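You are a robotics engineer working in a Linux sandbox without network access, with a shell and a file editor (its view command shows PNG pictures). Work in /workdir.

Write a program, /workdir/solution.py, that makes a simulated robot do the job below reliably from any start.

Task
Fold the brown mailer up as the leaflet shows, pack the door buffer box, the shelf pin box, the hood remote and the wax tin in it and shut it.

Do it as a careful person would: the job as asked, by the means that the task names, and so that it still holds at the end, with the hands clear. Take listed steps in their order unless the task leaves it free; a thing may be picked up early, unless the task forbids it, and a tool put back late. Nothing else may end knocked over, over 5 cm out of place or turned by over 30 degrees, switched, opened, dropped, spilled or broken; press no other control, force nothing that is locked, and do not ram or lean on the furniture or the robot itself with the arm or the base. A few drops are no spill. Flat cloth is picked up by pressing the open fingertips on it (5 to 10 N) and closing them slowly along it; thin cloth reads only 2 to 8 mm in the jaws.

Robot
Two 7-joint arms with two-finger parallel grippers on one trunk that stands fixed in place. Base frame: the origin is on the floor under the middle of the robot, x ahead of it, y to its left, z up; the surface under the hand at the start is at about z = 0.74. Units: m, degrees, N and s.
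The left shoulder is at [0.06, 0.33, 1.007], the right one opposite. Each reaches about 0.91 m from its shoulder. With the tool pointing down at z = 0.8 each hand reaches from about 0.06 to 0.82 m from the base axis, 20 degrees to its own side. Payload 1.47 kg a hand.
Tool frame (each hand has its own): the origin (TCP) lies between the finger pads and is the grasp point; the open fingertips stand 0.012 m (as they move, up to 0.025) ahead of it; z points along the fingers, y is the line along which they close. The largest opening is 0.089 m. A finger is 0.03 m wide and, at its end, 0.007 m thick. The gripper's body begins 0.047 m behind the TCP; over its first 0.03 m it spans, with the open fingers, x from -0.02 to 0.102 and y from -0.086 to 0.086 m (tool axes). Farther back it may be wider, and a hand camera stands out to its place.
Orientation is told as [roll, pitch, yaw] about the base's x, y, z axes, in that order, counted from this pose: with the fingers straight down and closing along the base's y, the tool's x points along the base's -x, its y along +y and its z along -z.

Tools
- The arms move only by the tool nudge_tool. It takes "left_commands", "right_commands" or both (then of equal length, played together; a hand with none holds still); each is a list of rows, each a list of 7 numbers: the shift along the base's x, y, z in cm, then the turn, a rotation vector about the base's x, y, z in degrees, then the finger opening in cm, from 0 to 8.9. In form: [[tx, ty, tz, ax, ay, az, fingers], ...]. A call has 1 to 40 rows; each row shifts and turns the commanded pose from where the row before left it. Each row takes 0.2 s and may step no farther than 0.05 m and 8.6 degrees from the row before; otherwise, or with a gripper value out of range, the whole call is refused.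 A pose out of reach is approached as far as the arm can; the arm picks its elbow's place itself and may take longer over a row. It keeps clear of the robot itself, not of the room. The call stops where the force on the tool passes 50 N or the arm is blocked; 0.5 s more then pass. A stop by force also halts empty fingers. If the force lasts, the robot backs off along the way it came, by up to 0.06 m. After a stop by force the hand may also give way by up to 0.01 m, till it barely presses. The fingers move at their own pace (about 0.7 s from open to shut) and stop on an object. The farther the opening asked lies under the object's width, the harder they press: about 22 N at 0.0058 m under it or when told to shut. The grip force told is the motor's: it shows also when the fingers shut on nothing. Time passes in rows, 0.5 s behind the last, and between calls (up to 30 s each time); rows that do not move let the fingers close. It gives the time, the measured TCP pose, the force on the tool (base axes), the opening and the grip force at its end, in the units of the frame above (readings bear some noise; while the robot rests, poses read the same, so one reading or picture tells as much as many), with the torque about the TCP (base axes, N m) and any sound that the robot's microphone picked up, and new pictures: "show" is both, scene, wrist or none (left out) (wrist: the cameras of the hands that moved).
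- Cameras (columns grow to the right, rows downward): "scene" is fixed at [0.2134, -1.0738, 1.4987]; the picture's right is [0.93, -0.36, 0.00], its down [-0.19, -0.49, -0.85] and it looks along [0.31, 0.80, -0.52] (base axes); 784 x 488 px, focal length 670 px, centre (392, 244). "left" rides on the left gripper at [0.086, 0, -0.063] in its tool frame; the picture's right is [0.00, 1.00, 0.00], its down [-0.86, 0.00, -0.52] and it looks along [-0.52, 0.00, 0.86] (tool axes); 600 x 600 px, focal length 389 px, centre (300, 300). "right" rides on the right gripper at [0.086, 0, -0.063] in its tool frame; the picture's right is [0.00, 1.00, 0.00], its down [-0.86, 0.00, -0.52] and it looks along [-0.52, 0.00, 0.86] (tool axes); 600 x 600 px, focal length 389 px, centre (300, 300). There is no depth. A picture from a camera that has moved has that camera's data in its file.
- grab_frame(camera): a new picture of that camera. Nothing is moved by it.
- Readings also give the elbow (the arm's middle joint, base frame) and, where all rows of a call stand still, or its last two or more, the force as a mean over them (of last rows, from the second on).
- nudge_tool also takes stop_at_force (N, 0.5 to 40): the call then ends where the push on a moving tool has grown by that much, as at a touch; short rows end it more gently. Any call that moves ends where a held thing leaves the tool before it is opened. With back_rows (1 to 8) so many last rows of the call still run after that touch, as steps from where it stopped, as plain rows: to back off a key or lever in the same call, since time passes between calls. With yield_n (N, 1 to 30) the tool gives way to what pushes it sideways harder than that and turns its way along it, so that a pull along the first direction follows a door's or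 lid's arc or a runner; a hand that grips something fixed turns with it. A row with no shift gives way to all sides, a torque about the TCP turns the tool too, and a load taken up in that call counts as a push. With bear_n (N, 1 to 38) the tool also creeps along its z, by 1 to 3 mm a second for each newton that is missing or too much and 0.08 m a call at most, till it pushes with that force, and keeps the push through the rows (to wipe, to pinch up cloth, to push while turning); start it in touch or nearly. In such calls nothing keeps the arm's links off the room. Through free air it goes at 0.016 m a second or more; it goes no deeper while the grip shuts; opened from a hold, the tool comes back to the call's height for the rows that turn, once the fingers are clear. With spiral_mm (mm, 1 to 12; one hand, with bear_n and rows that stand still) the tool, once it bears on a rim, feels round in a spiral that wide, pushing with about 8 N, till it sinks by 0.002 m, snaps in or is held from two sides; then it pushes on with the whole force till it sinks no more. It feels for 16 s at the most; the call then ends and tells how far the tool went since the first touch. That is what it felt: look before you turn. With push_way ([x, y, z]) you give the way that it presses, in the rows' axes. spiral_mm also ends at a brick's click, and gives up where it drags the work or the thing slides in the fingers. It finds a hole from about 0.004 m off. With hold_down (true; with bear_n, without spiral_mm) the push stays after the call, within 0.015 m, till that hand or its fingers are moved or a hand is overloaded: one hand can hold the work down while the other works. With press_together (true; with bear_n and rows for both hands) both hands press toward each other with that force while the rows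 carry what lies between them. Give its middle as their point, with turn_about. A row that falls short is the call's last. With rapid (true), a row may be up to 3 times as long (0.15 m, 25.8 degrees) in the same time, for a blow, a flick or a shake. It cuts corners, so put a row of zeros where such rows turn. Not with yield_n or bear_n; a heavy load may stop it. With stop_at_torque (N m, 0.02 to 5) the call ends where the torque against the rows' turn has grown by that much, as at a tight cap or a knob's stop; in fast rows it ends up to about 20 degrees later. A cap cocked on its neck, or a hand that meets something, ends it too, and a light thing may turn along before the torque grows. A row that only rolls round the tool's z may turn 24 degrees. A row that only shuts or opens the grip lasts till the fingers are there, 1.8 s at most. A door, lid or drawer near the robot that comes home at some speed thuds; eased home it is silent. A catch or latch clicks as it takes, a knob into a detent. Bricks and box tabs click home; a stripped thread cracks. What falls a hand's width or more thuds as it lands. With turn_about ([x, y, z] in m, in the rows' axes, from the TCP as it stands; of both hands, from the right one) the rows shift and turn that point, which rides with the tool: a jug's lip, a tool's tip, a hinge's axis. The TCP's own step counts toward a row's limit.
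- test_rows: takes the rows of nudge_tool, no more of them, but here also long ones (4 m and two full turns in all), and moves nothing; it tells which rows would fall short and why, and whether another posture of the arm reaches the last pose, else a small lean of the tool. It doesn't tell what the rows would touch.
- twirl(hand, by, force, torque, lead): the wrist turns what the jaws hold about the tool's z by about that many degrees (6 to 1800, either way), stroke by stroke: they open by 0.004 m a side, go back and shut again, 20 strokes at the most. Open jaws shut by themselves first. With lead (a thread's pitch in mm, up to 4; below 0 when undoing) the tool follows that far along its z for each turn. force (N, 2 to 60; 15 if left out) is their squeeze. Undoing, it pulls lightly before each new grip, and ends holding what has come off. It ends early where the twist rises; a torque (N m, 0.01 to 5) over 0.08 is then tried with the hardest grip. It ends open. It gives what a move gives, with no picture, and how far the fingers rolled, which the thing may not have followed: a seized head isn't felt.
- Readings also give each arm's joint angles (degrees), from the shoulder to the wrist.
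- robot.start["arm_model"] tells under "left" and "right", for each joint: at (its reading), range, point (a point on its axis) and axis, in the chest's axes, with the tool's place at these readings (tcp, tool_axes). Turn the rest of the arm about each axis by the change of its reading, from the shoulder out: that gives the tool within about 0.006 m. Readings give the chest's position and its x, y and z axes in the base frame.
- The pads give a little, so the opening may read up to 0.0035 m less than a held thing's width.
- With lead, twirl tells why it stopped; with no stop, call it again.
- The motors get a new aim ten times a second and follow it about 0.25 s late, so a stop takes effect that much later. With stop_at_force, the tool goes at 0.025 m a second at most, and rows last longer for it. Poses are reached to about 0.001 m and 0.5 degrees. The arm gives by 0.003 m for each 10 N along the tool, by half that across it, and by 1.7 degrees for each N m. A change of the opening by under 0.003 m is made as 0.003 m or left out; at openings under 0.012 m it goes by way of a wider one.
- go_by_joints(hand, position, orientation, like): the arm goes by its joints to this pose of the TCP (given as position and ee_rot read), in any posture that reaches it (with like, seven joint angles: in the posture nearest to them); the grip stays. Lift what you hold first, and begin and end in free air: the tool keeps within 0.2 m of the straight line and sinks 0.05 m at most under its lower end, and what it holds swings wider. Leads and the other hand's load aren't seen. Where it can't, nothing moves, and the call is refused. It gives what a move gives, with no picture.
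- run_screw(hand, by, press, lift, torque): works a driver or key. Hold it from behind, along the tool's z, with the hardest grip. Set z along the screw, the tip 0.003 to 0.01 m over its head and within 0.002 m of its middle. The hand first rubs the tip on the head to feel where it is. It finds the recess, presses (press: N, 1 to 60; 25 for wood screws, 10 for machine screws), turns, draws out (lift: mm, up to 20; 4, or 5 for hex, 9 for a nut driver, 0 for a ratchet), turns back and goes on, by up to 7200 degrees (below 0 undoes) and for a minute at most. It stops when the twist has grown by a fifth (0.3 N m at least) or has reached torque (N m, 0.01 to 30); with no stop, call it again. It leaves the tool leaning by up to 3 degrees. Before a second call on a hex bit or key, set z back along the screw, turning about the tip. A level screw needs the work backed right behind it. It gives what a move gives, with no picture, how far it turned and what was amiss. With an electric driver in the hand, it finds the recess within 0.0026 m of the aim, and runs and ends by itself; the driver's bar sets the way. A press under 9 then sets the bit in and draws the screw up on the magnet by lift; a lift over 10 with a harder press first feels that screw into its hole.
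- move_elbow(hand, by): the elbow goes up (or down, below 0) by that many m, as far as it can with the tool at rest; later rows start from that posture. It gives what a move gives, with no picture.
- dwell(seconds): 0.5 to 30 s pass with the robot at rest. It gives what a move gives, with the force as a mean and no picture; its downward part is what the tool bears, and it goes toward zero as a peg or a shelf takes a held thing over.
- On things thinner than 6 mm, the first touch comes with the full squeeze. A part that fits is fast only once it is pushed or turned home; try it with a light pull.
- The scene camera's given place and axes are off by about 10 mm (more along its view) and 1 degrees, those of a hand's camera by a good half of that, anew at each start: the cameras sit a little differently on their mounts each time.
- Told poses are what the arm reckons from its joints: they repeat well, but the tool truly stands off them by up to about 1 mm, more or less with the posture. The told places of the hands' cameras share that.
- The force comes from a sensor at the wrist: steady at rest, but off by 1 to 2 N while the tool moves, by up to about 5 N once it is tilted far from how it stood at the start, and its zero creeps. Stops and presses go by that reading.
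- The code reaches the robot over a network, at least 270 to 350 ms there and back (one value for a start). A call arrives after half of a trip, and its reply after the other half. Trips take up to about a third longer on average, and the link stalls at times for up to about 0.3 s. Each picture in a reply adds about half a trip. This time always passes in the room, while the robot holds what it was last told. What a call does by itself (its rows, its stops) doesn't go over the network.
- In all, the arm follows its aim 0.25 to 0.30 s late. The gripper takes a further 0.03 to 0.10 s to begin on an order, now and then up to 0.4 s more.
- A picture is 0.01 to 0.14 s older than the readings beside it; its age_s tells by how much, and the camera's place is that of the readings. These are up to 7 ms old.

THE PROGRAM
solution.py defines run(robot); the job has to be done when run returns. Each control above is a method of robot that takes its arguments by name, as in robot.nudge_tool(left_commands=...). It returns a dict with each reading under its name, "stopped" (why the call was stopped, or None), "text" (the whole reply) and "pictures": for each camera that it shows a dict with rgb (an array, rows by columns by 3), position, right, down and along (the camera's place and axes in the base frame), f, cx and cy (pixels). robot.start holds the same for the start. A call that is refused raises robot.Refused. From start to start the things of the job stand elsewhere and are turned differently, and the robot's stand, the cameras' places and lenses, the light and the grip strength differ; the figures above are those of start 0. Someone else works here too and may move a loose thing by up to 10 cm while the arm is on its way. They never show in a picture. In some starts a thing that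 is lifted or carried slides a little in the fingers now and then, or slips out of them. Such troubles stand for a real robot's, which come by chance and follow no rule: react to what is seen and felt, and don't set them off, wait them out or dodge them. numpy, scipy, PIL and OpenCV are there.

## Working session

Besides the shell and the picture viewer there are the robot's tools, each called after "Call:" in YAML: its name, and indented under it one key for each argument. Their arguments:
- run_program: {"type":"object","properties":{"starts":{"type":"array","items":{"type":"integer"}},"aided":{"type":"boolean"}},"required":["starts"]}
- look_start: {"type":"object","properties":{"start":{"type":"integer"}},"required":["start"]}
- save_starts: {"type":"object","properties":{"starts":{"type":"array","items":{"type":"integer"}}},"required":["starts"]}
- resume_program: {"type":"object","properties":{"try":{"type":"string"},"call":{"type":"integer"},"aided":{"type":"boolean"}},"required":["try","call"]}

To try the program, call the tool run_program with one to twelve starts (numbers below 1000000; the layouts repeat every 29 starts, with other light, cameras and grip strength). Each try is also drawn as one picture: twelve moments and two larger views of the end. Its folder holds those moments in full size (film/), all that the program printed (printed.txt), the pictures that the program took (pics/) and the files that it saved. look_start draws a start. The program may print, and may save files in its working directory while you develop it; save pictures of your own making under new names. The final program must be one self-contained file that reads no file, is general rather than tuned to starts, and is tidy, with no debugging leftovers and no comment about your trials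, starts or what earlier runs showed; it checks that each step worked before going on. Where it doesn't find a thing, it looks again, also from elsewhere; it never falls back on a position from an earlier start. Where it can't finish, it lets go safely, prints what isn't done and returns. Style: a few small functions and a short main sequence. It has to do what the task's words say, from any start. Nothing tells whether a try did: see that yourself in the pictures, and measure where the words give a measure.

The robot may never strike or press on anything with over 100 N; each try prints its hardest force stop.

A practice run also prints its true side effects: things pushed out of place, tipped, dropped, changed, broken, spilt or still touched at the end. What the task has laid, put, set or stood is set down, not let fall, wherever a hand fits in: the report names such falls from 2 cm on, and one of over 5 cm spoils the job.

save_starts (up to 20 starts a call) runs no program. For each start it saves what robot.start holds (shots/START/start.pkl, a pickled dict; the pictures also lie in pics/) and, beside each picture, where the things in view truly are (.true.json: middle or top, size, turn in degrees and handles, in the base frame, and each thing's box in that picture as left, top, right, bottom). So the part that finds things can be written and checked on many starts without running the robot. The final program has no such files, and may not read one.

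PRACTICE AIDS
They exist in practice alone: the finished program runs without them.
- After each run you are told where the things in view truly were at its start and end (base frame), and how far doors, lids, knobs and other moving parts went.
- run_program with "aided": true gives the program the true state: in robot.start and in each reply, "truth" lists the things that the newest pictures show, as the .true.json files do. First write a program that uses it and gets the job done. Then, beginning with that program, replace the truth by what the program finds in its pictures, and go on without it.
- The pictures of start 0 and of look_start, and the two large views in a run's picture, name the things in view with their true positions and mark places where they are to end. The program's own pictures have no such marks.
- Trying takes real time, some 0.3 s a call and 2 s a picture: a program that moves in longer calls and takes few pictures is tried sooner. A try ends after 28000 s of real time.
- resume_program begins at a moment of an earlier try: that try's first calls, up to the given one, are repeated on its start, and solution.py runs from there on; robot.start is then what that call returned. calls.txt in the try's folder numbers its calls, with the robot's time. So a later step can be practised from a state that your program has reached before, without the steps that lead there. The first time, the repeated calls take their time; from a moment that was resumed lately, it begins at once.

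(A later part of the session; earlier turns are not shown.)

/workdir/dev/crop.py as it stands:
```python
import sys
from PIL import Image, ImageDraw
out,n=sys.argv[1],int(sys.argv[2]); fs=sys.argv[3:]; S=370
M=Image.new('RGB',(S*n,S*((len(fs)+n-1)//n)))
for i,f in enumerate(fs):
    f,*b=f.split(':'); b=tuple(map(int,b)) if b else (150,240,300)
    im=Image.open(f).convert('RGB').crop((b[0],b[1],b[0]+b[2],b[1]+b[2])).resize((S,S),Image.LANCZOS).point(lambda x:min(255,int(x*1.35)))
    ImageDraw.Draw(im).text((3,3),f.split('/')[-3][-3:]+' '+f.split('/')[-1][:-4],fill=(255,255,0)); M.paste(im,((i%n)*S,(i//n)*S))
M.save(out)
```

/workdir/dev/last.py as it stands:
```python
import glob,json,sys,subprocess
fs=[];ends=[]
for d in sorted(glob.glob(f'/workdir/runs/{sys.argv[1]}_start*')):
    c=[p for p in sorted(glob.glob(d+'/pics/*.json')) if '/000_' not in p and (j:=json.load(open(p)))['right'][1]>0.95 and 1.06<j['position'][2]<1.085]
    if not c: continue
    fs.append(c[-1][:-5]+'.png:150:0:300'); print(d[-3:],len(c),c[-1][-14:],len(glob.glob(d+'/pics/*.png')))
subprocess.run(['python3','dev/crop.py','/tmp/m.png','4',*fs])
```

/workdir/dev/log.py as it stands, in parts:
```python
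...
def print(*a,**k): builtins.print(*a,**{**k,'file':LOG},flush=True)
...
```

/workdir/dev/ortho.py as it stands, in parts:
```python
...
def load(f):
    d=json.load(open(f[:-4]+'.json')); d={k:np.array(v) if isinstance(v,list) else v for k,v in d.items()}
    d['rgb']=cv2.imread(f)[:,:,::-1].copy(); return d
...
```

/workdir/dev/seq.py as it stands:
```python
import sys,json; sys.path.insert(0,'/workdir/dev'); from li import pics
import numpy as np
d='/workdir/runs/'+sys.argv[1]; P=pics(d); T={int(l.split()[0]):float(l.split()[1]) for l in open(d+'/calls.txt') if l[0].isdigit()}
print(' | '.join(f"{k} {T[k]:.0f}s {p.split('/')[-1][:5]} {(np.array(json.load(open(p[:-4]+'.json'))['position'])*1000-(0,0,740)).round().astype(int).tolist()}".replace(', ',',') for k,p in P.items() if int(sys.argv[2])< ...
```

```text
truly, at the start (base frame, m): brown mailer middle [0.53, 0.057, 0.741], turned -77.0 degrees; door buffer box middle [0.623, -0.245, 0.748], turned -118.0 degrees; brown mailer inside top [0.533, 0.058, 0.743], turned -77.0 degrees; shelf pin box middle [0.587, 0.337, 0.749], turned -146.0 degrees; hood remote middle [0.802, -0.159, 0.748], turned -133.0 degrees; wax tin middle [0.763, 0.301, 0.749], turned -136.0 degrees; brown mailer right front ear middle [0.47, -0.082, 0.741], turned to -0.0 degrees (shut 90.0, open 0.0); brown mailer right wall top middle [0.567, -0.104, 0.741], turned to 0.0 degrees (shut 90.0, open 0.0); brown mailer right inner wall middle [0.575, -0.137, 0.741], turned to 0.0 degrees (shut 90.0, open 0.0); brown mailer right outer wall middle [0.559, -0.07, 0.741], turned to -0.0 degrees (shut 90.0, open 0.0); brown mailer left front ear middle [0.415, 0.154, 0.741], turned to -0.0 degrees (shut 90.0, open 0.0); brown mailer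 left outer wall middle [0.5, 0.183, 0.741], turned to -0.0 degrees (shut 90.0, open 0.0); brown mailer left wall top middle [0.492, 0.217, 0.741], turned to 0.0 degrees (shut 90.0, open 0.0); brown mailer left inner wall middle [0.484, 0.25, 0.741], turned to 0.0 degrees (shut 90.0, open 0.0); brown mailer front wall middle [0.442, 0.036, 0.741], turned to 0.0 degrees (shut 90.0, open 0.0); brown mailer left back ear middle [0.589, 0.195, 0.741], turned to 0.0 degrees (shut 90.0, open 0.0)
truly, at the end (base frame, m): brown mailer right wall top middle [0.493, -0.045, 0.804], turned to 93.1 degrees (shut 90.0, open 0.0); brown mailer left wall top middle [0.485, 0.145, 0.804], turned to 92.8 degrees (shut 90.0, open 0.0); brown mailer right outer wall middle [0.493, -0.048, 0.773], turned to 89.6 degrees (shut 90.0, open 0.0); brown mailer right lid wing middle [0.493, -0.037, 0.779], turned to 89.0 degrees (shut 90.0, open 0.0); brown mailer left outer wall middle [0.485, 0.149, 0.773], turned to 89.6 degrees (shut 90.0, open 0.0); brown mailer left lid wing middle [0.486, 0.137, 0.779], turned to 89.0 degrees (shut 90.0, open 0.0); brown mailer right inner wall middle [0.493, -0.041, 0.773], turned to 86.3 degrees (shut 90.0, open 0.0); brown mailer left inner wall middle [0.485, 0.141, 0.773], turned to 86.6 degrees (shut 90.0, open 0.0); brown mailer lid middle [0.489, 0.05, 0.802], turned to 91.5 degrees (shut 90.0, open 0.0); brown mailer back wall middle [0.547, 0.053, 0.773], turned to 90.8 degrees (shut 90.0, open 0.0); brown mailer front wall middle [0.429, 0.048, 0.773], turned to 89.5 degrees (shut 90.0, open 0.0); brown mailer tuck flap middle [0.433, 0.048, 0.772], turned to 88.1 degrees (shut 90.0, open 0.0)
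truly, parts that move: brown mailer right front ear turns from 90 (shut) to 0 (open) degrees: -0 at the start, -2.7 to 134.8 on the way, 89.5 at the end; brown mailer right wall top turns from 90 (shut) to 0 (open) degrees: 0 at the start, -0.7 to 98.4 on the way, 93.1 at the end; brown mailer right inner wall turns from 90 (shut) to 0 (open) degrees: 0 at the start, 0 to 109.3 on the way, 86.3 at the end; brown mailer right outer wall turns from 90 (shut) to 0 (open) degrees: -0 at the start, -0.2 to 90.4 on the way, 89.6 at the end; brown mailer left front ear turns from 90 (shut) to 0 (open) degrees: -0 at the start, -2.7 to 136.7 on the way, 89.5 at the end; brown mailer left outer wall turns from 90 (shut) to 0 (open) degrees: -0 at the start, -0 to 90.4 on the way, 89.6 at the end; brown mailer left wall top turns from 90 (shut) to 0 (open) degrees: 0 at the start, -0.7 to 98.3 on the way, 92.8 at the end; brown mailer left inner wall turns from 90 (shut) to 0 (open) degrees: 0 at the start, 0 to 108 on the way, 86.6 at the end
The mailer is folded, packed and shut.

start 810: the program ran to its end; ended at 1319 s after 484 calls; force stops 0; side effects: none; picture: runs/125_start810/film.png
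truly, at the start (base frame, m): brown mailer middle [0.533, -0.064, 0.741], turned -119.0 degrees; door buffer box middle [0.782, -0.355, 0.748], turned -150.0 degrees; brown mailer inside top [0.536, -0.066, 0.743], turned -119.0 degrees; shelf pin box middle [0.704, 0.214, 0.749], turned 128.0 degrees; hood remote middle [0.664, -0.432, 0.748], turned -109.0 degrees; wax tin middle [0.536, 0.231, 0.749], turned -60.0 degrees; brown mailer right lid wing middle [0.636, -0.248, 0.741], turned to 0.0 degrees (shut 90.0, open 0.0); brown mailer right back ear middle [0.551, -0.213, 0.741], turned to 0.0 degrees (shut 90.0, open 0.0); brown mailer right inner wall middle [0.435, -0.238, 0.741], turned to 0.0 degrees (shut 90.0, open 0.0); brown mailer right wall top middle [0.452, -0.208, 0.741], turned to 0.0 degrees (shut 90.0, open 0.0); brown mailer right outer wall middle [0.469, -0.177, 0.741], turned to -0.0 degrees (shut 90.0, open 0.0); brown mailer left front ear middle [0.514, 0.085, 0.741], turned to -0.0 degrees (shut 90.0, open 0.0); brown mailer front wall middle [0.454, -0.02, 0.741], turned to 0.0 degrees (shut 90.0, open 0.0); brown mailer lid middle [0.689, -0.152, 0.741], turned to -0.0 degrees (shut 90.0, open 0.0); brown mailer back wall middle [0.612, -0.108, 0.741], turned to -0.0 degrees (shut 90.0, open 0.0); brown mailer left outer wall middle [0.596, 0.049, 0.741], turned to -0.0 degrees (shut 90.0, open 0.0)
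truly, at the end (base frame, m): brown mailer right wall top middle [0.49, -0.157, 0.804], turned to 93.4 degrees (shut 90.0, open 0.0); brown mailer left wall top middle [0.493, 0.034, 0.804], turned to 90.8 degrees (shut 90.0, open 0.0); brown mailer right outer wall middle [0.49, -0.16, 0.773], turned to 89.6 degrees (shut 90.0, open 0.0); brown mailer right lid wing middle [0.491, -0.149, 0.779], turned to 89.0 degrees (shut 90.0, open 0.0); brown mailer left outer wall middle [0.493, 0.037, 0.773], turned to 89.6 degrees (shut 90.0, open 0.0); brown mailer left lid wing middle [0.494, 0.026, 0.779], turned to 89.1 degrees (shut 90.0, open 0.0); brown mailer right inner wall middle [0.49, -0.153, 0.773], turned to 85.9 degrees (shut 90.0, open 0.0); brown mailer left inner wall middle [0.493, 0.03, 0.773], turned to 88.6 degrees (shut 90.0, open 0.0); brown mailer lid middle [0.492, -0.062, 0.802], turned to 91.2 degrees (shut 90.0, open 0.0); brown mailer back wall middle [0.55, -0.063, 0.773], turned to 91.1 degrees (shut 90.0, open 0.0); brown mailer front wall middle [0.432, -0.061, 0.773], turned to 89.3 degrees (shut 90.0, open 0.0); brown mailer tuck flap middle [0.435, -0.061, 0.772], turned to 88.4 degrees (shut 90.0, open 0.0)
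truly, parts that move: brown mailer right lid wing turns from 90 (shut) to 0 (open) degrees: 0 at the start, -1 to 164.1 on the way, 89 at the end; brown mailer right back ear turns from 90 (shut) to 0 (open) degrees: 0 at the start, -1 to 134.4 on the way, 89.5 at the end; brown mailer right inner wall turns from 90 (shut) to 0 (open) degrees: 0 at the start, 0 to 108.7 on the way, 85.9 at the end; brown mailer right wall top turns from 90 (shut) to 0 (open) degrees: 0 at the start, -0.8 to 99 on the way, 93.4 at the end; brown mailer right outer wall turns from 90 (shut) to 0 (open) degrees: -0 at the start, -0.2 to 90.5 on the way, 89.6 at the end; brown mailer left front ear turns from 90 (shut) to 0 (open) degrees: -0 at the start, -1.9 to 133.7 on the way, 89.5 at the end; brown mailer front wall turns from 90 (shut) to 0 (open) degrees: 0 at the start, 0 to 135.7 on the way, 89.3 at the end; brown mailer lid turns from 90 (shut) to 0 (open) degrees: -0 at the start, -2.7 to 91.2 on the way, 91.2 at the end
The mailer is folded, packed and shut.

start 811: the program ran to its end; ended at 1306 s after 510 calls; force stops 0; side effects: none; picture: runs/125_start811/film.png
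truly, at the start (base frame, m): brown mailer middle [0.518, -0.038, 0.741], turned -103.0 degrees; door buffer box middle [0.471, -0.33, 0.748], turned 119.0 degrees; brown mailer inside top [0.522, -0.038, 0.743], turned -103.0 degrees; shelf pin box middle [0.569, 0.278, 0.749], turned -135.0 degrees; hood remote middle [0.811, -0.327, 0.748], turned 10.0 degrees; wax tin middle [0.449, 0.2, 0.749], turned 142.0 degrees; brown mailer left inner wall middle [0.563, 0.156, 0.741], turned to 0.0 degrees (shut 90.0, open 0.0); brown mailer left wall top middle [0.556, 0.123, 0.741], turned to 0.0 degrees (shut 90.0, open 0.0); brown mailer left front ear middle [0.459, 0.101, 0.741], turned to -0.0 degrees (shut 90.0, open 0.0); brown mailer left outer wall middle [0.548, 0.089, 0.741], turned to -0.0 degrees (shut 90.0, open 0.0); brown mailer right front ear middle [0.404, -0.136, 0.741], turned to -0.0 degrees (shut 90.0, open 0.0); brown mailer right wall top middle [0.481, -0.198, 0.741], turned to 0.0 degrees (shut 90.0, open 0.0); brown mailer right outer wall middle [0.489, -0.164, 0.741], turned to -0.0 degrees (shut 90.0, open 0.0); brown mailer right inner wall middle [0.474, -0.232, 0.741], turned to 0.0 degrees (shut 90.0, open 0.0); brown mailer right back ear middle [0.578, -0.176, 0.741], turned to 0.0 degrees (shut 90.0, open 0.0); brown mailer left back ear middle [0.633, 0.06, 0.741], turned to 0.0 degrees (shut 90.0, open 0.0)
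truly, at the end (base frame, m): brown mailer left wall top middle [0.493, 0.054, 0.804], turned to 92.0 degrees (shut 90.0, open 0.0); brown mailer right wall top middle [0.489, -0.137, 0.804], turned to 92.9 degrees (shut 90.0, open 0.0); brown mailer left outer wall middle [0.493, 0.057, 0.773], turned to 89.6 degrees (shut 90.0, open 0.0); brown mailer left lid wing middle [0.494, 0.046, 0.779], turned to 89.0 degrees (shut 90.0, open 0.0); brown mailer right outer wall middle [0.489, -0.14, 0.773], turned to 89.6 degrees (shut 90.0, open 0.0); brown mailer right lid wing middle [0.49, -0.129, 0.779], turned to 89.0 degrees (shut 90.0, open 0.0); brown mailer left inner wall middle [0.493, 0.05, 0.773], turned to 87.3 degrees (shut 90.0, open 0.0); brown mailer right inner wall middle [0.489, -0.133, 0.773], turned to 86.5 degrees (shut 90.0, open 0.0); brown mailer lid middle [0.492, -0.042, 0.802], turned to 91.5 degrees (shut 90.0, open 0.0); brown mailer back wall middle [0.549, -0.043, 0.773], turned to 90.8 degrees (shut 90.0, open 0.0); brown mailer front wall middle [0.432, -0.04, 0.773], turned to 89.5 degrees (shut 90.0, open 0.0); brown mailer tuck flap middle [0.435, -0.04, 0.772], turned to 88.1 degrees (shut 90.0, open 0.0)
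truly, parts that move: brown mailer left inner wall turns from 90 (shut) to 0 (open) degrees: 0 at the start, 0 to 107.7 on the way, 87.3 at the end; brown mailer left wall top turns from 90 (shut) to 0 (open) degrees: 0 at the start, -0.1 to 98.2 on the way, 92 at the end; brown mailer left front ear turns from 90 (shut) to 0 (open) degrees: -0 at the start, -1.3 to 137.5 on the way, 89.5 at the end; brown mailer left outer wall turns from 90 (shut) to 0 (open) degrees: -0 at the start, -0.2 to 90.4 on the way, 89.6 at the end; brown mailer right front ear turns from 90 (shut) to 0 (open) degrees: -0 at the start, -1.3 to 134.4 on the way, 89.5 at the end; brown mailer right wall top turns from 90 (shut) to 0 (open) degrees: 0 at the start, -0.5 to 98.5 on the way, 92.9 at the end; brown mailer right outer wall turns from 90 (shut) to 0 (open) degrees: -0 at the start, -0 to 90.4 on the way, 89.6 at the end; brown mailer right inner wall turns from 90 (shut) to 0 (open) degrees: 0 at the start, 0 to 108.8 on the way, 86.5 at the end
The mailer is folded, packed and shut.

start 812: the program ran to its end; ended at 1213 s after 454 calls; force stops 0; side effects: none; picture: runs/125_start812/film.png
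truly, at the start (base frame, m): brown mailer middle [0.529, -0.102, 0.741], turned -99.0 degrees; door buffer box middle [0.627, -0.422, 0.748], turned -73.0 degrees; brown mailer inside top [0.533, -0.103, 0.743], turned -99.0 degrees; shelf pin box middle [0.659, 0.282, 0.749], turned 52.0 degrees; hood remote middle [0.654, -0.322, 0.748], turned 106.0 degrees; wax tin middle [0.744, 0.078, 0.749], turned 146.0 degrees; brown mailer left front ear middle [0.461, 0.032, 0.741], turned to -0.0 degrees (shut 90.0, open 0.0); brown mailer left inner wall middle [0.562, 0.094, 0.741], turned to 0.0 degrees (shut 90.0, open 0.0); brown mailer left wall top middle [0.556, 0.06, 0.741], turned to 0.0 degrees (shut 90.0, open 0.0); brown mailer left outer wall middle [0.55, 0.026, 0.741], turned to -0.0 degrees (shut 90.0, open 0.0); brown mailer right front ear middle [0.421, -0.207, 0.741], turned to -0.0 degrees (shut 90.0, open 0.0); brown mailer front wall middle [0.44, -0.088, 0.741], turned to 0.0 degrees (shut 90.0, open 0.0); brown mailer left back ear middle [0.637, 0.003, 0.741], turned to 0.0 degrees (shut 90.0, open 0.0); brown mailer right inner wall middle [0.496, -0.299, 0.741], turned to 0.0 degrees (shut 90.0, open 0.0); brown mailer right wall top middle [0.502, -0.265, 0.741], turned to 0.0 degrees (shut 90.0, open 0.0); brown mailer right outer wall middle [0.507, -0.231, 0.741], turned to -0.0 degrees (shut 90.0, open 0.0)
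truly, at the end (base frame, m): brown mailer left wall top middle [0.496, 0.029, 0.805], turned to 88.5 degrees (shut 90.0, open 0.0); brown mailer right wall top middle [0.49, -0.161, 0.804], turned to 93.0 degrees (shut 90.0, open 0.0); brown mailer left outer wall middle [0.496, 0.032, 0.773], turned to 89.6 degrees (shut 90.0, open 0.0); brown mailer left lid wing middle [0.496, 0.021, 0.779], turned to 89.1 degrees (shut 90.0, open 0.0); brown mailer right outer wall middle [0.49, -0.165, 0.773], turned to 89.6 degrees (shut 90.0, open 0.0); brown mailer right lid wing middle [0.491, -0.153, 0.779], turned to 89.7 degrees (shut 90.0, open 0.0); brown mailer left inner wall middle [0.496, 0.025, 0.774], turned to 90.9 degrees (shut 90.0, open 0.0); brown mailer right inner wall middle [0.49, -0.157, 0.773], turned to 86.3 degrees (shut 90.0, open 0.0); brown mailer lid middle [0.493, -0.066, 0.802], turned to 91.3 degrees (shut 90.0, open 0.0); brown mailer back wall middle [0.551, -0.068, 0.773], turned to 91.0 degrees (shut 90.0, open 0.0); brown mailer front wall middle [0.434, -0.064, 0.773], turned to 89.3 degrees (shut 90.0, open 0.0); brown mailer tuck flap middle [0.437, -0.064, 0.772], turned to 88.3 degrees (shut 90.0, open 0.0)
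truly, parts that move: brown mailer left front ear turns from 90 (shut) to 0 (open) degrees: -0 at the start, -2.1 to 138.2 on the way, 89.5 at the end; brown mailer left inner wall turns from 90 (shut) to 0 (open) degrees: 0 at the start, 0 to 109 on the way, 90.9 at the end; brown mailer left wall top turns from 90 (shut) to 0 (open) degrees: 0 at the start, -0.8 to 98.3 on the way, 88.5 at the end; brown mailer left outer wall turns from 90 (shut) to 0 (open) degrees: -0 at the start, -0.1 to 90.4 on the way, 89.6 at the end; brown mailer right front ear turns from 90 (shut) to 0 (open) degrees: -0 at the start, -2.1 to 138.7 on the way, 89.5 at the end; brown mailer front wall turns from 90 (shut) to 0 (open) degrees: 0 at the start, 0 to 135.8 on the way, 89.3 at the end; brown mailer left back ear turns from 90 (shut) to 0 (open) degrees: 0 at the start, -2.7 to 132.7 on the way, 89.5 at the end; brown mailer right inner wall turns from 90 (shut) to 0 (open) degrees: 0 at the start, 0 to 108.7 on the way, 86.3 at the end
The mailer is folded, packed and shut.

start 813: the program ran to its end; ended at 1396 s after 513 calls; force stops 0; side effects: none; picture: runs/125_start813/film.png
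truly, at the start (base frame, m): brown mailer middle [0.539, -0.02, 0.741], turned -69.0 degrees; door buffer box middle [0.476, -0.307, 0.748], turned -161.0 degrees; brown mailer inside top [0.543, -0.019, 0.743], turned -69.0 degrees; shelf pin box middle [0.802, 0.246, 0.749], turned -167.0 degrees; hood remote middle [0.716, -0.285, 0.748], turned -38.0 degrees; wax tin middle [0.691, 0.316, 0.749], turned -127.0 degrees; brown mailer right front ear middle [0.5, -0.166, 0.741], turned to -0.0 degrees (shut 90.0, open 0.0); brown mailer front wall middle [0.455, -0.053, 0.741], turned to 0.0 degrees (shut 90.0, open 0.0); brown mailer right outer wall middle [0.587, -0.141, 0.741], turned to -0.0 degrees (shut 90.0, open 0.0); brown mailer right wall top middle [0.599, -0.174, 0.741], turned to 0.0 degrees (shut 90.0, open 0.0); brown mailer right inner wall middle [0.612, -0.206, 0.741], turned to 0.0 degrees (shut 90.0, open 0.0); brown mailer left front ear middle [0.412, 0.06, 0.741], turned to -0.0 degrees (shut 90.0, open 0.0); yellow t-shirt middle [0.644, 0.851, 0.742], its own corners (two of the hem, then the upper outer ends) [[0.453, 0.683, 0.742], [0.427, 0.983, 0.743], [0.725, 1.089, 0.743], [0.765, 0.63, 0.743]], the middle of its top edge [0.824, 0.866, 0.742], 100% lying open; brown mailer right back ear middle [0.667, -0.101, 0.741], turned to 0.0 degrees (shut 90.0, open 0.0); brown mailer back wall middle [0.624, 0.013, 0.741], turned to -0.0 degrees (shut 90.0, open 0.0); brown mailer left outer wall middle [0.492, 0.101, 0.741], turned to -0.0 degrees (shut 90.0, open 0.0)
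truly, at the end (base frame, m): brown mailer right wall top middle [0.487, -0.119, 0.804], turned to 92.9 degrees (shut 90.0, open 0.0); brown mailer left wall top middle [0.487, 0.072, 0.804], turned to 91.7 degrees (shut 90.0, open 0.0); brown mailer right outer wall middle [0.487, -0.122, 0.773], turned to 89.6 degrees (shut 90.0, open 0.0); brown mailer left outer wall middle [0.487, 0.075, 0.773], turned to 89.6 degrees (shut 90.0, open 0.0); brown mailer right lid wing middle [0.487, -0.111, 0.779], turned to 89.0 degrees (shut 90.0, open 0.0); brown mailer left lid wing middle [0.487, 0.064, 0.779], turned to 89.0 degrees (shut 90.0, open 0.0); brown mailer right inner wall middle [0.487, -0.115, 0.773], turned to 86.4 degrees (shut 90.0, open 0.0); brown mailer left inner wall middle [0.487, 0.068, 0.773], turned to 87.7 degrees (shut 90.0, open 0.0); brown mailer lid middle [0.487, -0.023, 0.802], turned to 91.3 degrees (shut 90.0, open 0.0); brown mailer back wall middle [0.545, -0.023, 0.773], turned to 91.0 degrees (shut 90.0, open 0.0); brown mailer front wall middle [0.427, -0.023, 0.773], turned to 89.3 degrees (shut 90.0, open 0.0); brown mailer tuck flap middle [0.43, -0.023, 0.772], turned to 88.3 degrees (shut 90.0, open 0.0)
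truly, parts that move: brown mailer right front ear turns from 90 (shut) to 0 (open) degrees: -0 at the start, -1.7 to 136.7 on the way, 89.5 at the end; brown mailer front wall turns from 90 (shut) to 0 (open) degrees: 0 at the start, 0 to 135.5 on the way, 89.3 at the end; brown mailer right outer wall turns from 90 (shut) to 0 (open) degrees: -0 at the start, -0.1 to 90.4 on the way, 89.6 at the end; brown mailer right wall top turns from 90 (shut) to 0 (open) degrees: 0 at the start, -0.8 to 98.6 on the way, 92.9 at the end; brown mailer right inner wall turns from 90 (shut) to 0 (open) degrees: 0 at the start, 0 to 108.7 on the way, 86.4 at the end; brown mailer left front ear turns from 90 (shut) to 0 (open) degrees: -0 at the start, -1.7 to 134.7 on the way, 89.5 at the end; brown mailer right back ear turns from 90 (shut) to 0 (open) degrees: 0 at the start, -1.1 to 133.3 on the way, 89.5 at the end; brown mailer back wall turns from 90 (shut) to 0 (open) degrees: -0 at the start, -0 to 91.2 on the way, 91 at the end
The mailer is folded, packed and shut.

start 830: the program ran to its end; ended at 1267 s after 496 calls; force stops 0; side effects: none; picture: runs/125_start830/film.png
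truly, at the start (base frame, m): brown mailer middle [0.571, -0.023, 0.741], turned -108.0 degrees; door buffer box middle [0.865, -0.226, 0.748], turned -99.0 degrees; brown mailer inside top [0.575, -0.024, 0.743], turned -108.0 degrees; shelf pin box middle [0.531, 0.276, 0.749], turned 168.0 degrees; hood remote middle [0.458, -0.359, 0.748], turned -60.0 degrees; wax tin middle [0.804, 0.167, 0.749], turned -153.0 degrees; brown mailer left front ear middle [0.525, 0.12, 0.741], turned to -0.0 degrees (shut 90.0, open 0.0); brown mailer left wall top middle [0.623, 0.133, 0.741], turned to 0.0 degrees (shut 90.0, open 0.0); brown mailer left inner wall middle [0.634, 0.166, 0.741], turned to 0.0 degrees (shut 90.0, open 0.0); brown mailer left outer wall middle [0.612, 0.1, 0.741], turned to -0.0 degrees (shut 90.0, open 0.0); brown mailer front wall middle [0.485, 0.005, 0.741], turned to 0.0 degrees (shut 90.0, open 0.0); brown mailer right inner wall middle [0.508, -0.212, 0.741], turned to 0.0 degrees (shut 90.0, open 0.0); brown mailer right front ear middle [0.448, -0.11, 0.741], turned to -0.0 degrees (shut 90.0, open 0.0); brown mailer right wall top middle [0.519, -0.18, 0.741], turned to 0.0 degrees (shut 90.0, open 0.0); brown mailer right outer wall middle [0.53, -0.146, 0.741], turned to -0.0 degrees (shut 90.0, open 0.0); brown mailer left back ear middle [0.694, 0.064, 0.741], turned to 0.0 degrees (shut 90.0, open 0.0)
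truly, at the end (base frame, m): brown mailer right wall top middle [0.491, -0.12, 0.804], turned to 92.9 degrees (shut 90.0, open 0.0); brown mailer left wall top middle [0.495, 0.07, 0.804], turned to 91.3 degrees (shut 90.0, open 0.0); brown mailer right outer wall middle [0.491, -0.123, 0.773], turned to 89.6 degrees (shut 90.0, open 0.0); brown mailer right lid wing middle [0.492, -0.112, 0.779], turned to 89.0 degrees (shut 90.0, open 0.0); brown mailer left outer wall middle [0.495, 0.074, 0.773], turned to 89.6 degrees (shut 90.0, open 0.0); brown mailer left lid wing middle [0.496, 0.062, 0.779], turned to 89.0 degrees (shut 90.0, open 0.0); brown mailer right inner wall middle [0.491, -0.116, 0.773], turned to 86.4 degrees (shut 90.0, open 0.0); brown mailer left inner wall middle [0.495, 0.066, 0.773], turned to 88.0 degrees (shut 90.0, open 0.0); brown mailer lid middle [0.494, -0.025, 0.802], turned to 91.3 degrees (shut 90.0, open 0.0); brown mailer back wall middle [0.552, -0.026, 0.773], turned to 90.9 degrees (shut 90.0, open 0.0); brown mailer front wall middle [0.434, -0.024, 0.773], turned to 89.5 degrees (shut 90.0, open 0.0); brown mailer tuck flap middle [0.437, -0.024, 0.772], turned to 88.3 degrees (shut 90.0, open 0.0)
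truly, parts that move: brown mailer left front ear turns from 90 (shut) to 0 (open) degrees: -0 at the start, -2.6 to 134.6 on the way, 89.5 at the end; brown mailer left wall top turns from 90 (shut) to 0 (open) degrees: 0 at the start, -0.7 to 98.2 on the way, 91.3 at the end; brown mailer left inner wall turns from 90 (shut) to 0 (open) degrees: 0 at the start, 0 to 108.2 on the way, 88 at the end; brown mailer left outer wall turns from 90 (shut) to 0 (open) degrees: -0 at the start, -0.3 to 90.4 on the way, 89.6 at the end; brown mailer front wall turns from 90 (shut) to 0 (open) degrees: 0 at the start, 0 to 136.2 on the way, 89.5 at the end; brown mailer right inner wall turns from 90 (shut) to 0 (open) degrees: 0 at the start, 0 to 109.2 on the way, 86.4 at the end; brown mailer right front ear turns from 90 (shut) to 0 (open) degrees: -0 at the start, -2.6 to 136.4 on the way, 89.5 at the end; brown mailer right wall top turns from 90 (shut) to 0 (open) degrees: 0 at the start, -0.8 to 99 on the way, 92.9 at the end
The mailer is folded, packed and shut.
```

```bash
cd /workdir; python3 dev/last.py 125 | tr '\n' ';'; echo; cmp solution.py runs/125_start830/solution.py && echo same file; python3 - <<'E'
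import sys,json,glob; sys.path.insert(0,'dev')
# top views per try: 5 is the plain course (one per thing and one before shutting); searches after packing began show a lost thing
for d in sorted(glob.glob('runs/125_start*')):
    J=[(int(p.split('/')[-1][:3]),json.load(open(p))) for p in sorted(glob.glob(d+'/pics/*_left.json')) if '/000_' not in p]
    s=[n for n,j in J[3:] if abs(j['position'][0]-.561)<.012 and abs(j['position'][1]-.199)<.012 and abs(j['position'][2]-1.121)<.012]
    print(d[-3:],'searches at',s)
E
python3 - <<'E'
from PIL import Image
im=Image.open('/tmp/m.png'); im.resize((im.width*3//4,im.height*3//4)).save('/tmp/m2.png')
E
```

```text
803 5 /499_left.json 84;804 5 /521_left.json 86;805 5 /487_left.json 80;806 5 /525_left.json 95;807 7 /560_left.json 104;808 5 /538_left.json 91;809 5 /488_left.json 81;810 5 /500_left.json 92;811 5 /535_left.json 96;812 6 /479_left.json 81;813 5 /534_left.json 98;830 5 /521_left.json 90;
same file
803 searches at []
804 searches at []
805 searches at []
806 searches at [403, 444]
807 searches at [401, 454]
808 searches at []
809 searches at []
810 searches at [30]
811 searches at [116]
812 searches at []
813 searches at [52, 451]
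830 searches at []
```

View /tmp/m2.png

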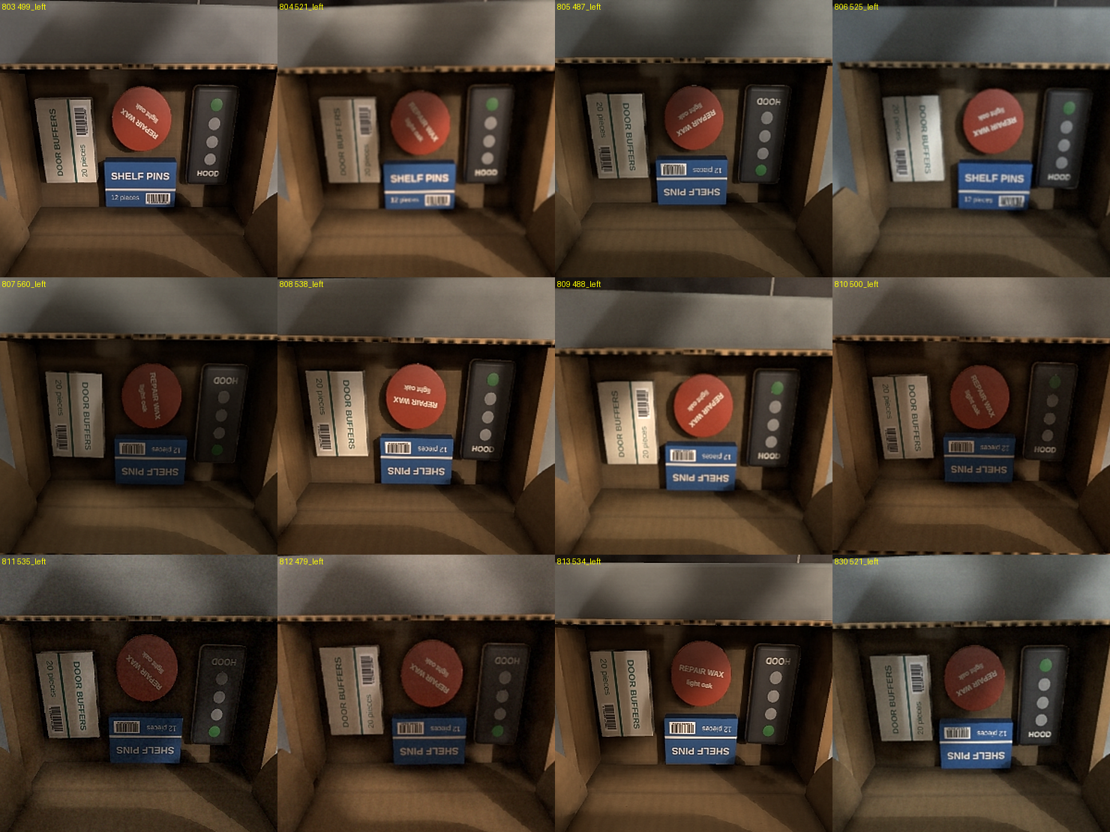

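View /workdir/runs/125_start830/film.png

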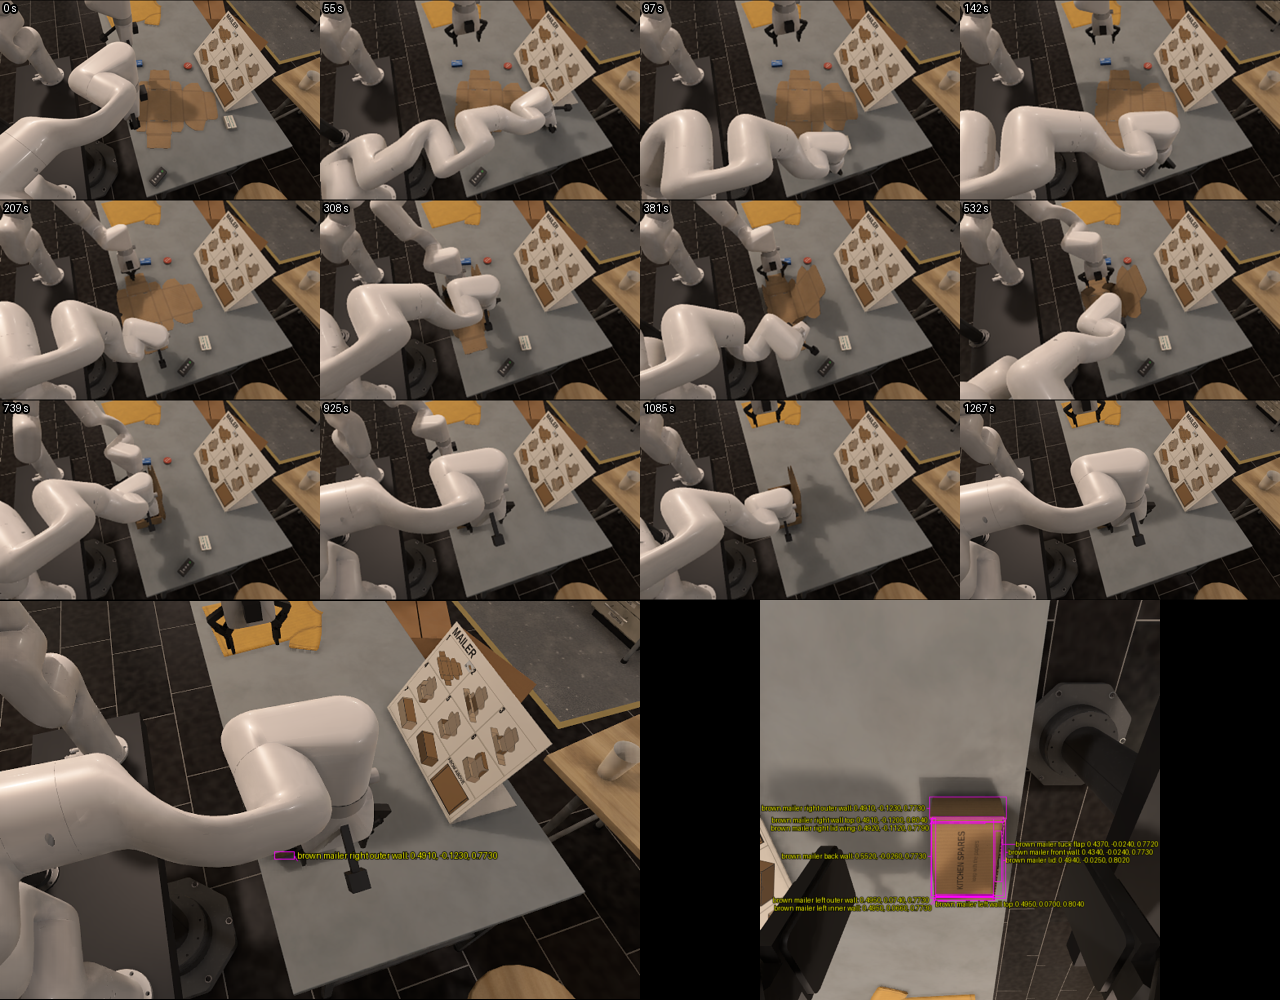

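```bash
cd /workdir; for a in "806 700 1000" "807 770 1080" "813 930 1080"; do set -- $a; echo $1 $(python3 dev/seq.py 125_start$1 $2 $3 | sed 's/ [0-9]*s / /g; s/[0-9]*_//g'); done; grep -n -i -E "truth|pickle|open\(|trial|debug|start [0-9]|TODO" solution.py; cmp solution.py dev/final_v6.py && echo final
```

```text
806 291 l [498,390,312] | 294 r [702,-270,230] | 296 r [702,-270,160] | 311 r [424,46,333] | 315 l [500,388,404] | 318 r [653,-176,230] | 320 r [652,-176,160] | 335 r [424,47,334] | 339 l [499,388,404] | 342 l [594,416,229] | 344 l [594,417,159] | 354 l [560,201,382] | 357 l [499,389,404] | 360 l [639,292,228] | 362 l [635,289,159] | 377 l [424,48,333] | 381 l [500,389,402] | 384 l [710,471,231] | 386 l [710,469,161] | 393 l [558,201,381] | 396 l [499,389,403] | 399 l [686,566,230] | 401 l [687,564,160]
807 326 r [433,-65,333] | 330 l [509,277,403] | 333 r [664,-470,231] | 335 r [664,-470,161] | 346 r [433,-65,334] | 350 l [509,277,403] | 353 l [561,200,381] | 356 l [510,276,404] | 363 r [511,-405,404] | 376 r [433,-64,333] | 380 l [509,277,403] | 383 l [528,318,228] | 385 l [528,317,158] | 395 l [438,-65,333] | 399 l [513,274,403] | 403 l [560,200,381] | 406 l [513,273,404] | 409 l [584,157,228] | 411 l [584,157,158] | 426 l [437,-64,332] | 429 l [513,275,402]
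813 361 r [424,-25,334] | 365 l [500,316,405] | 368 l [690,484,229] | 370 l [690,484,159] | 386 l [424,-24,332] | 390 l [498,317,402] | 393 l [691,402,231] | 395 l [690,400,160]
final
```

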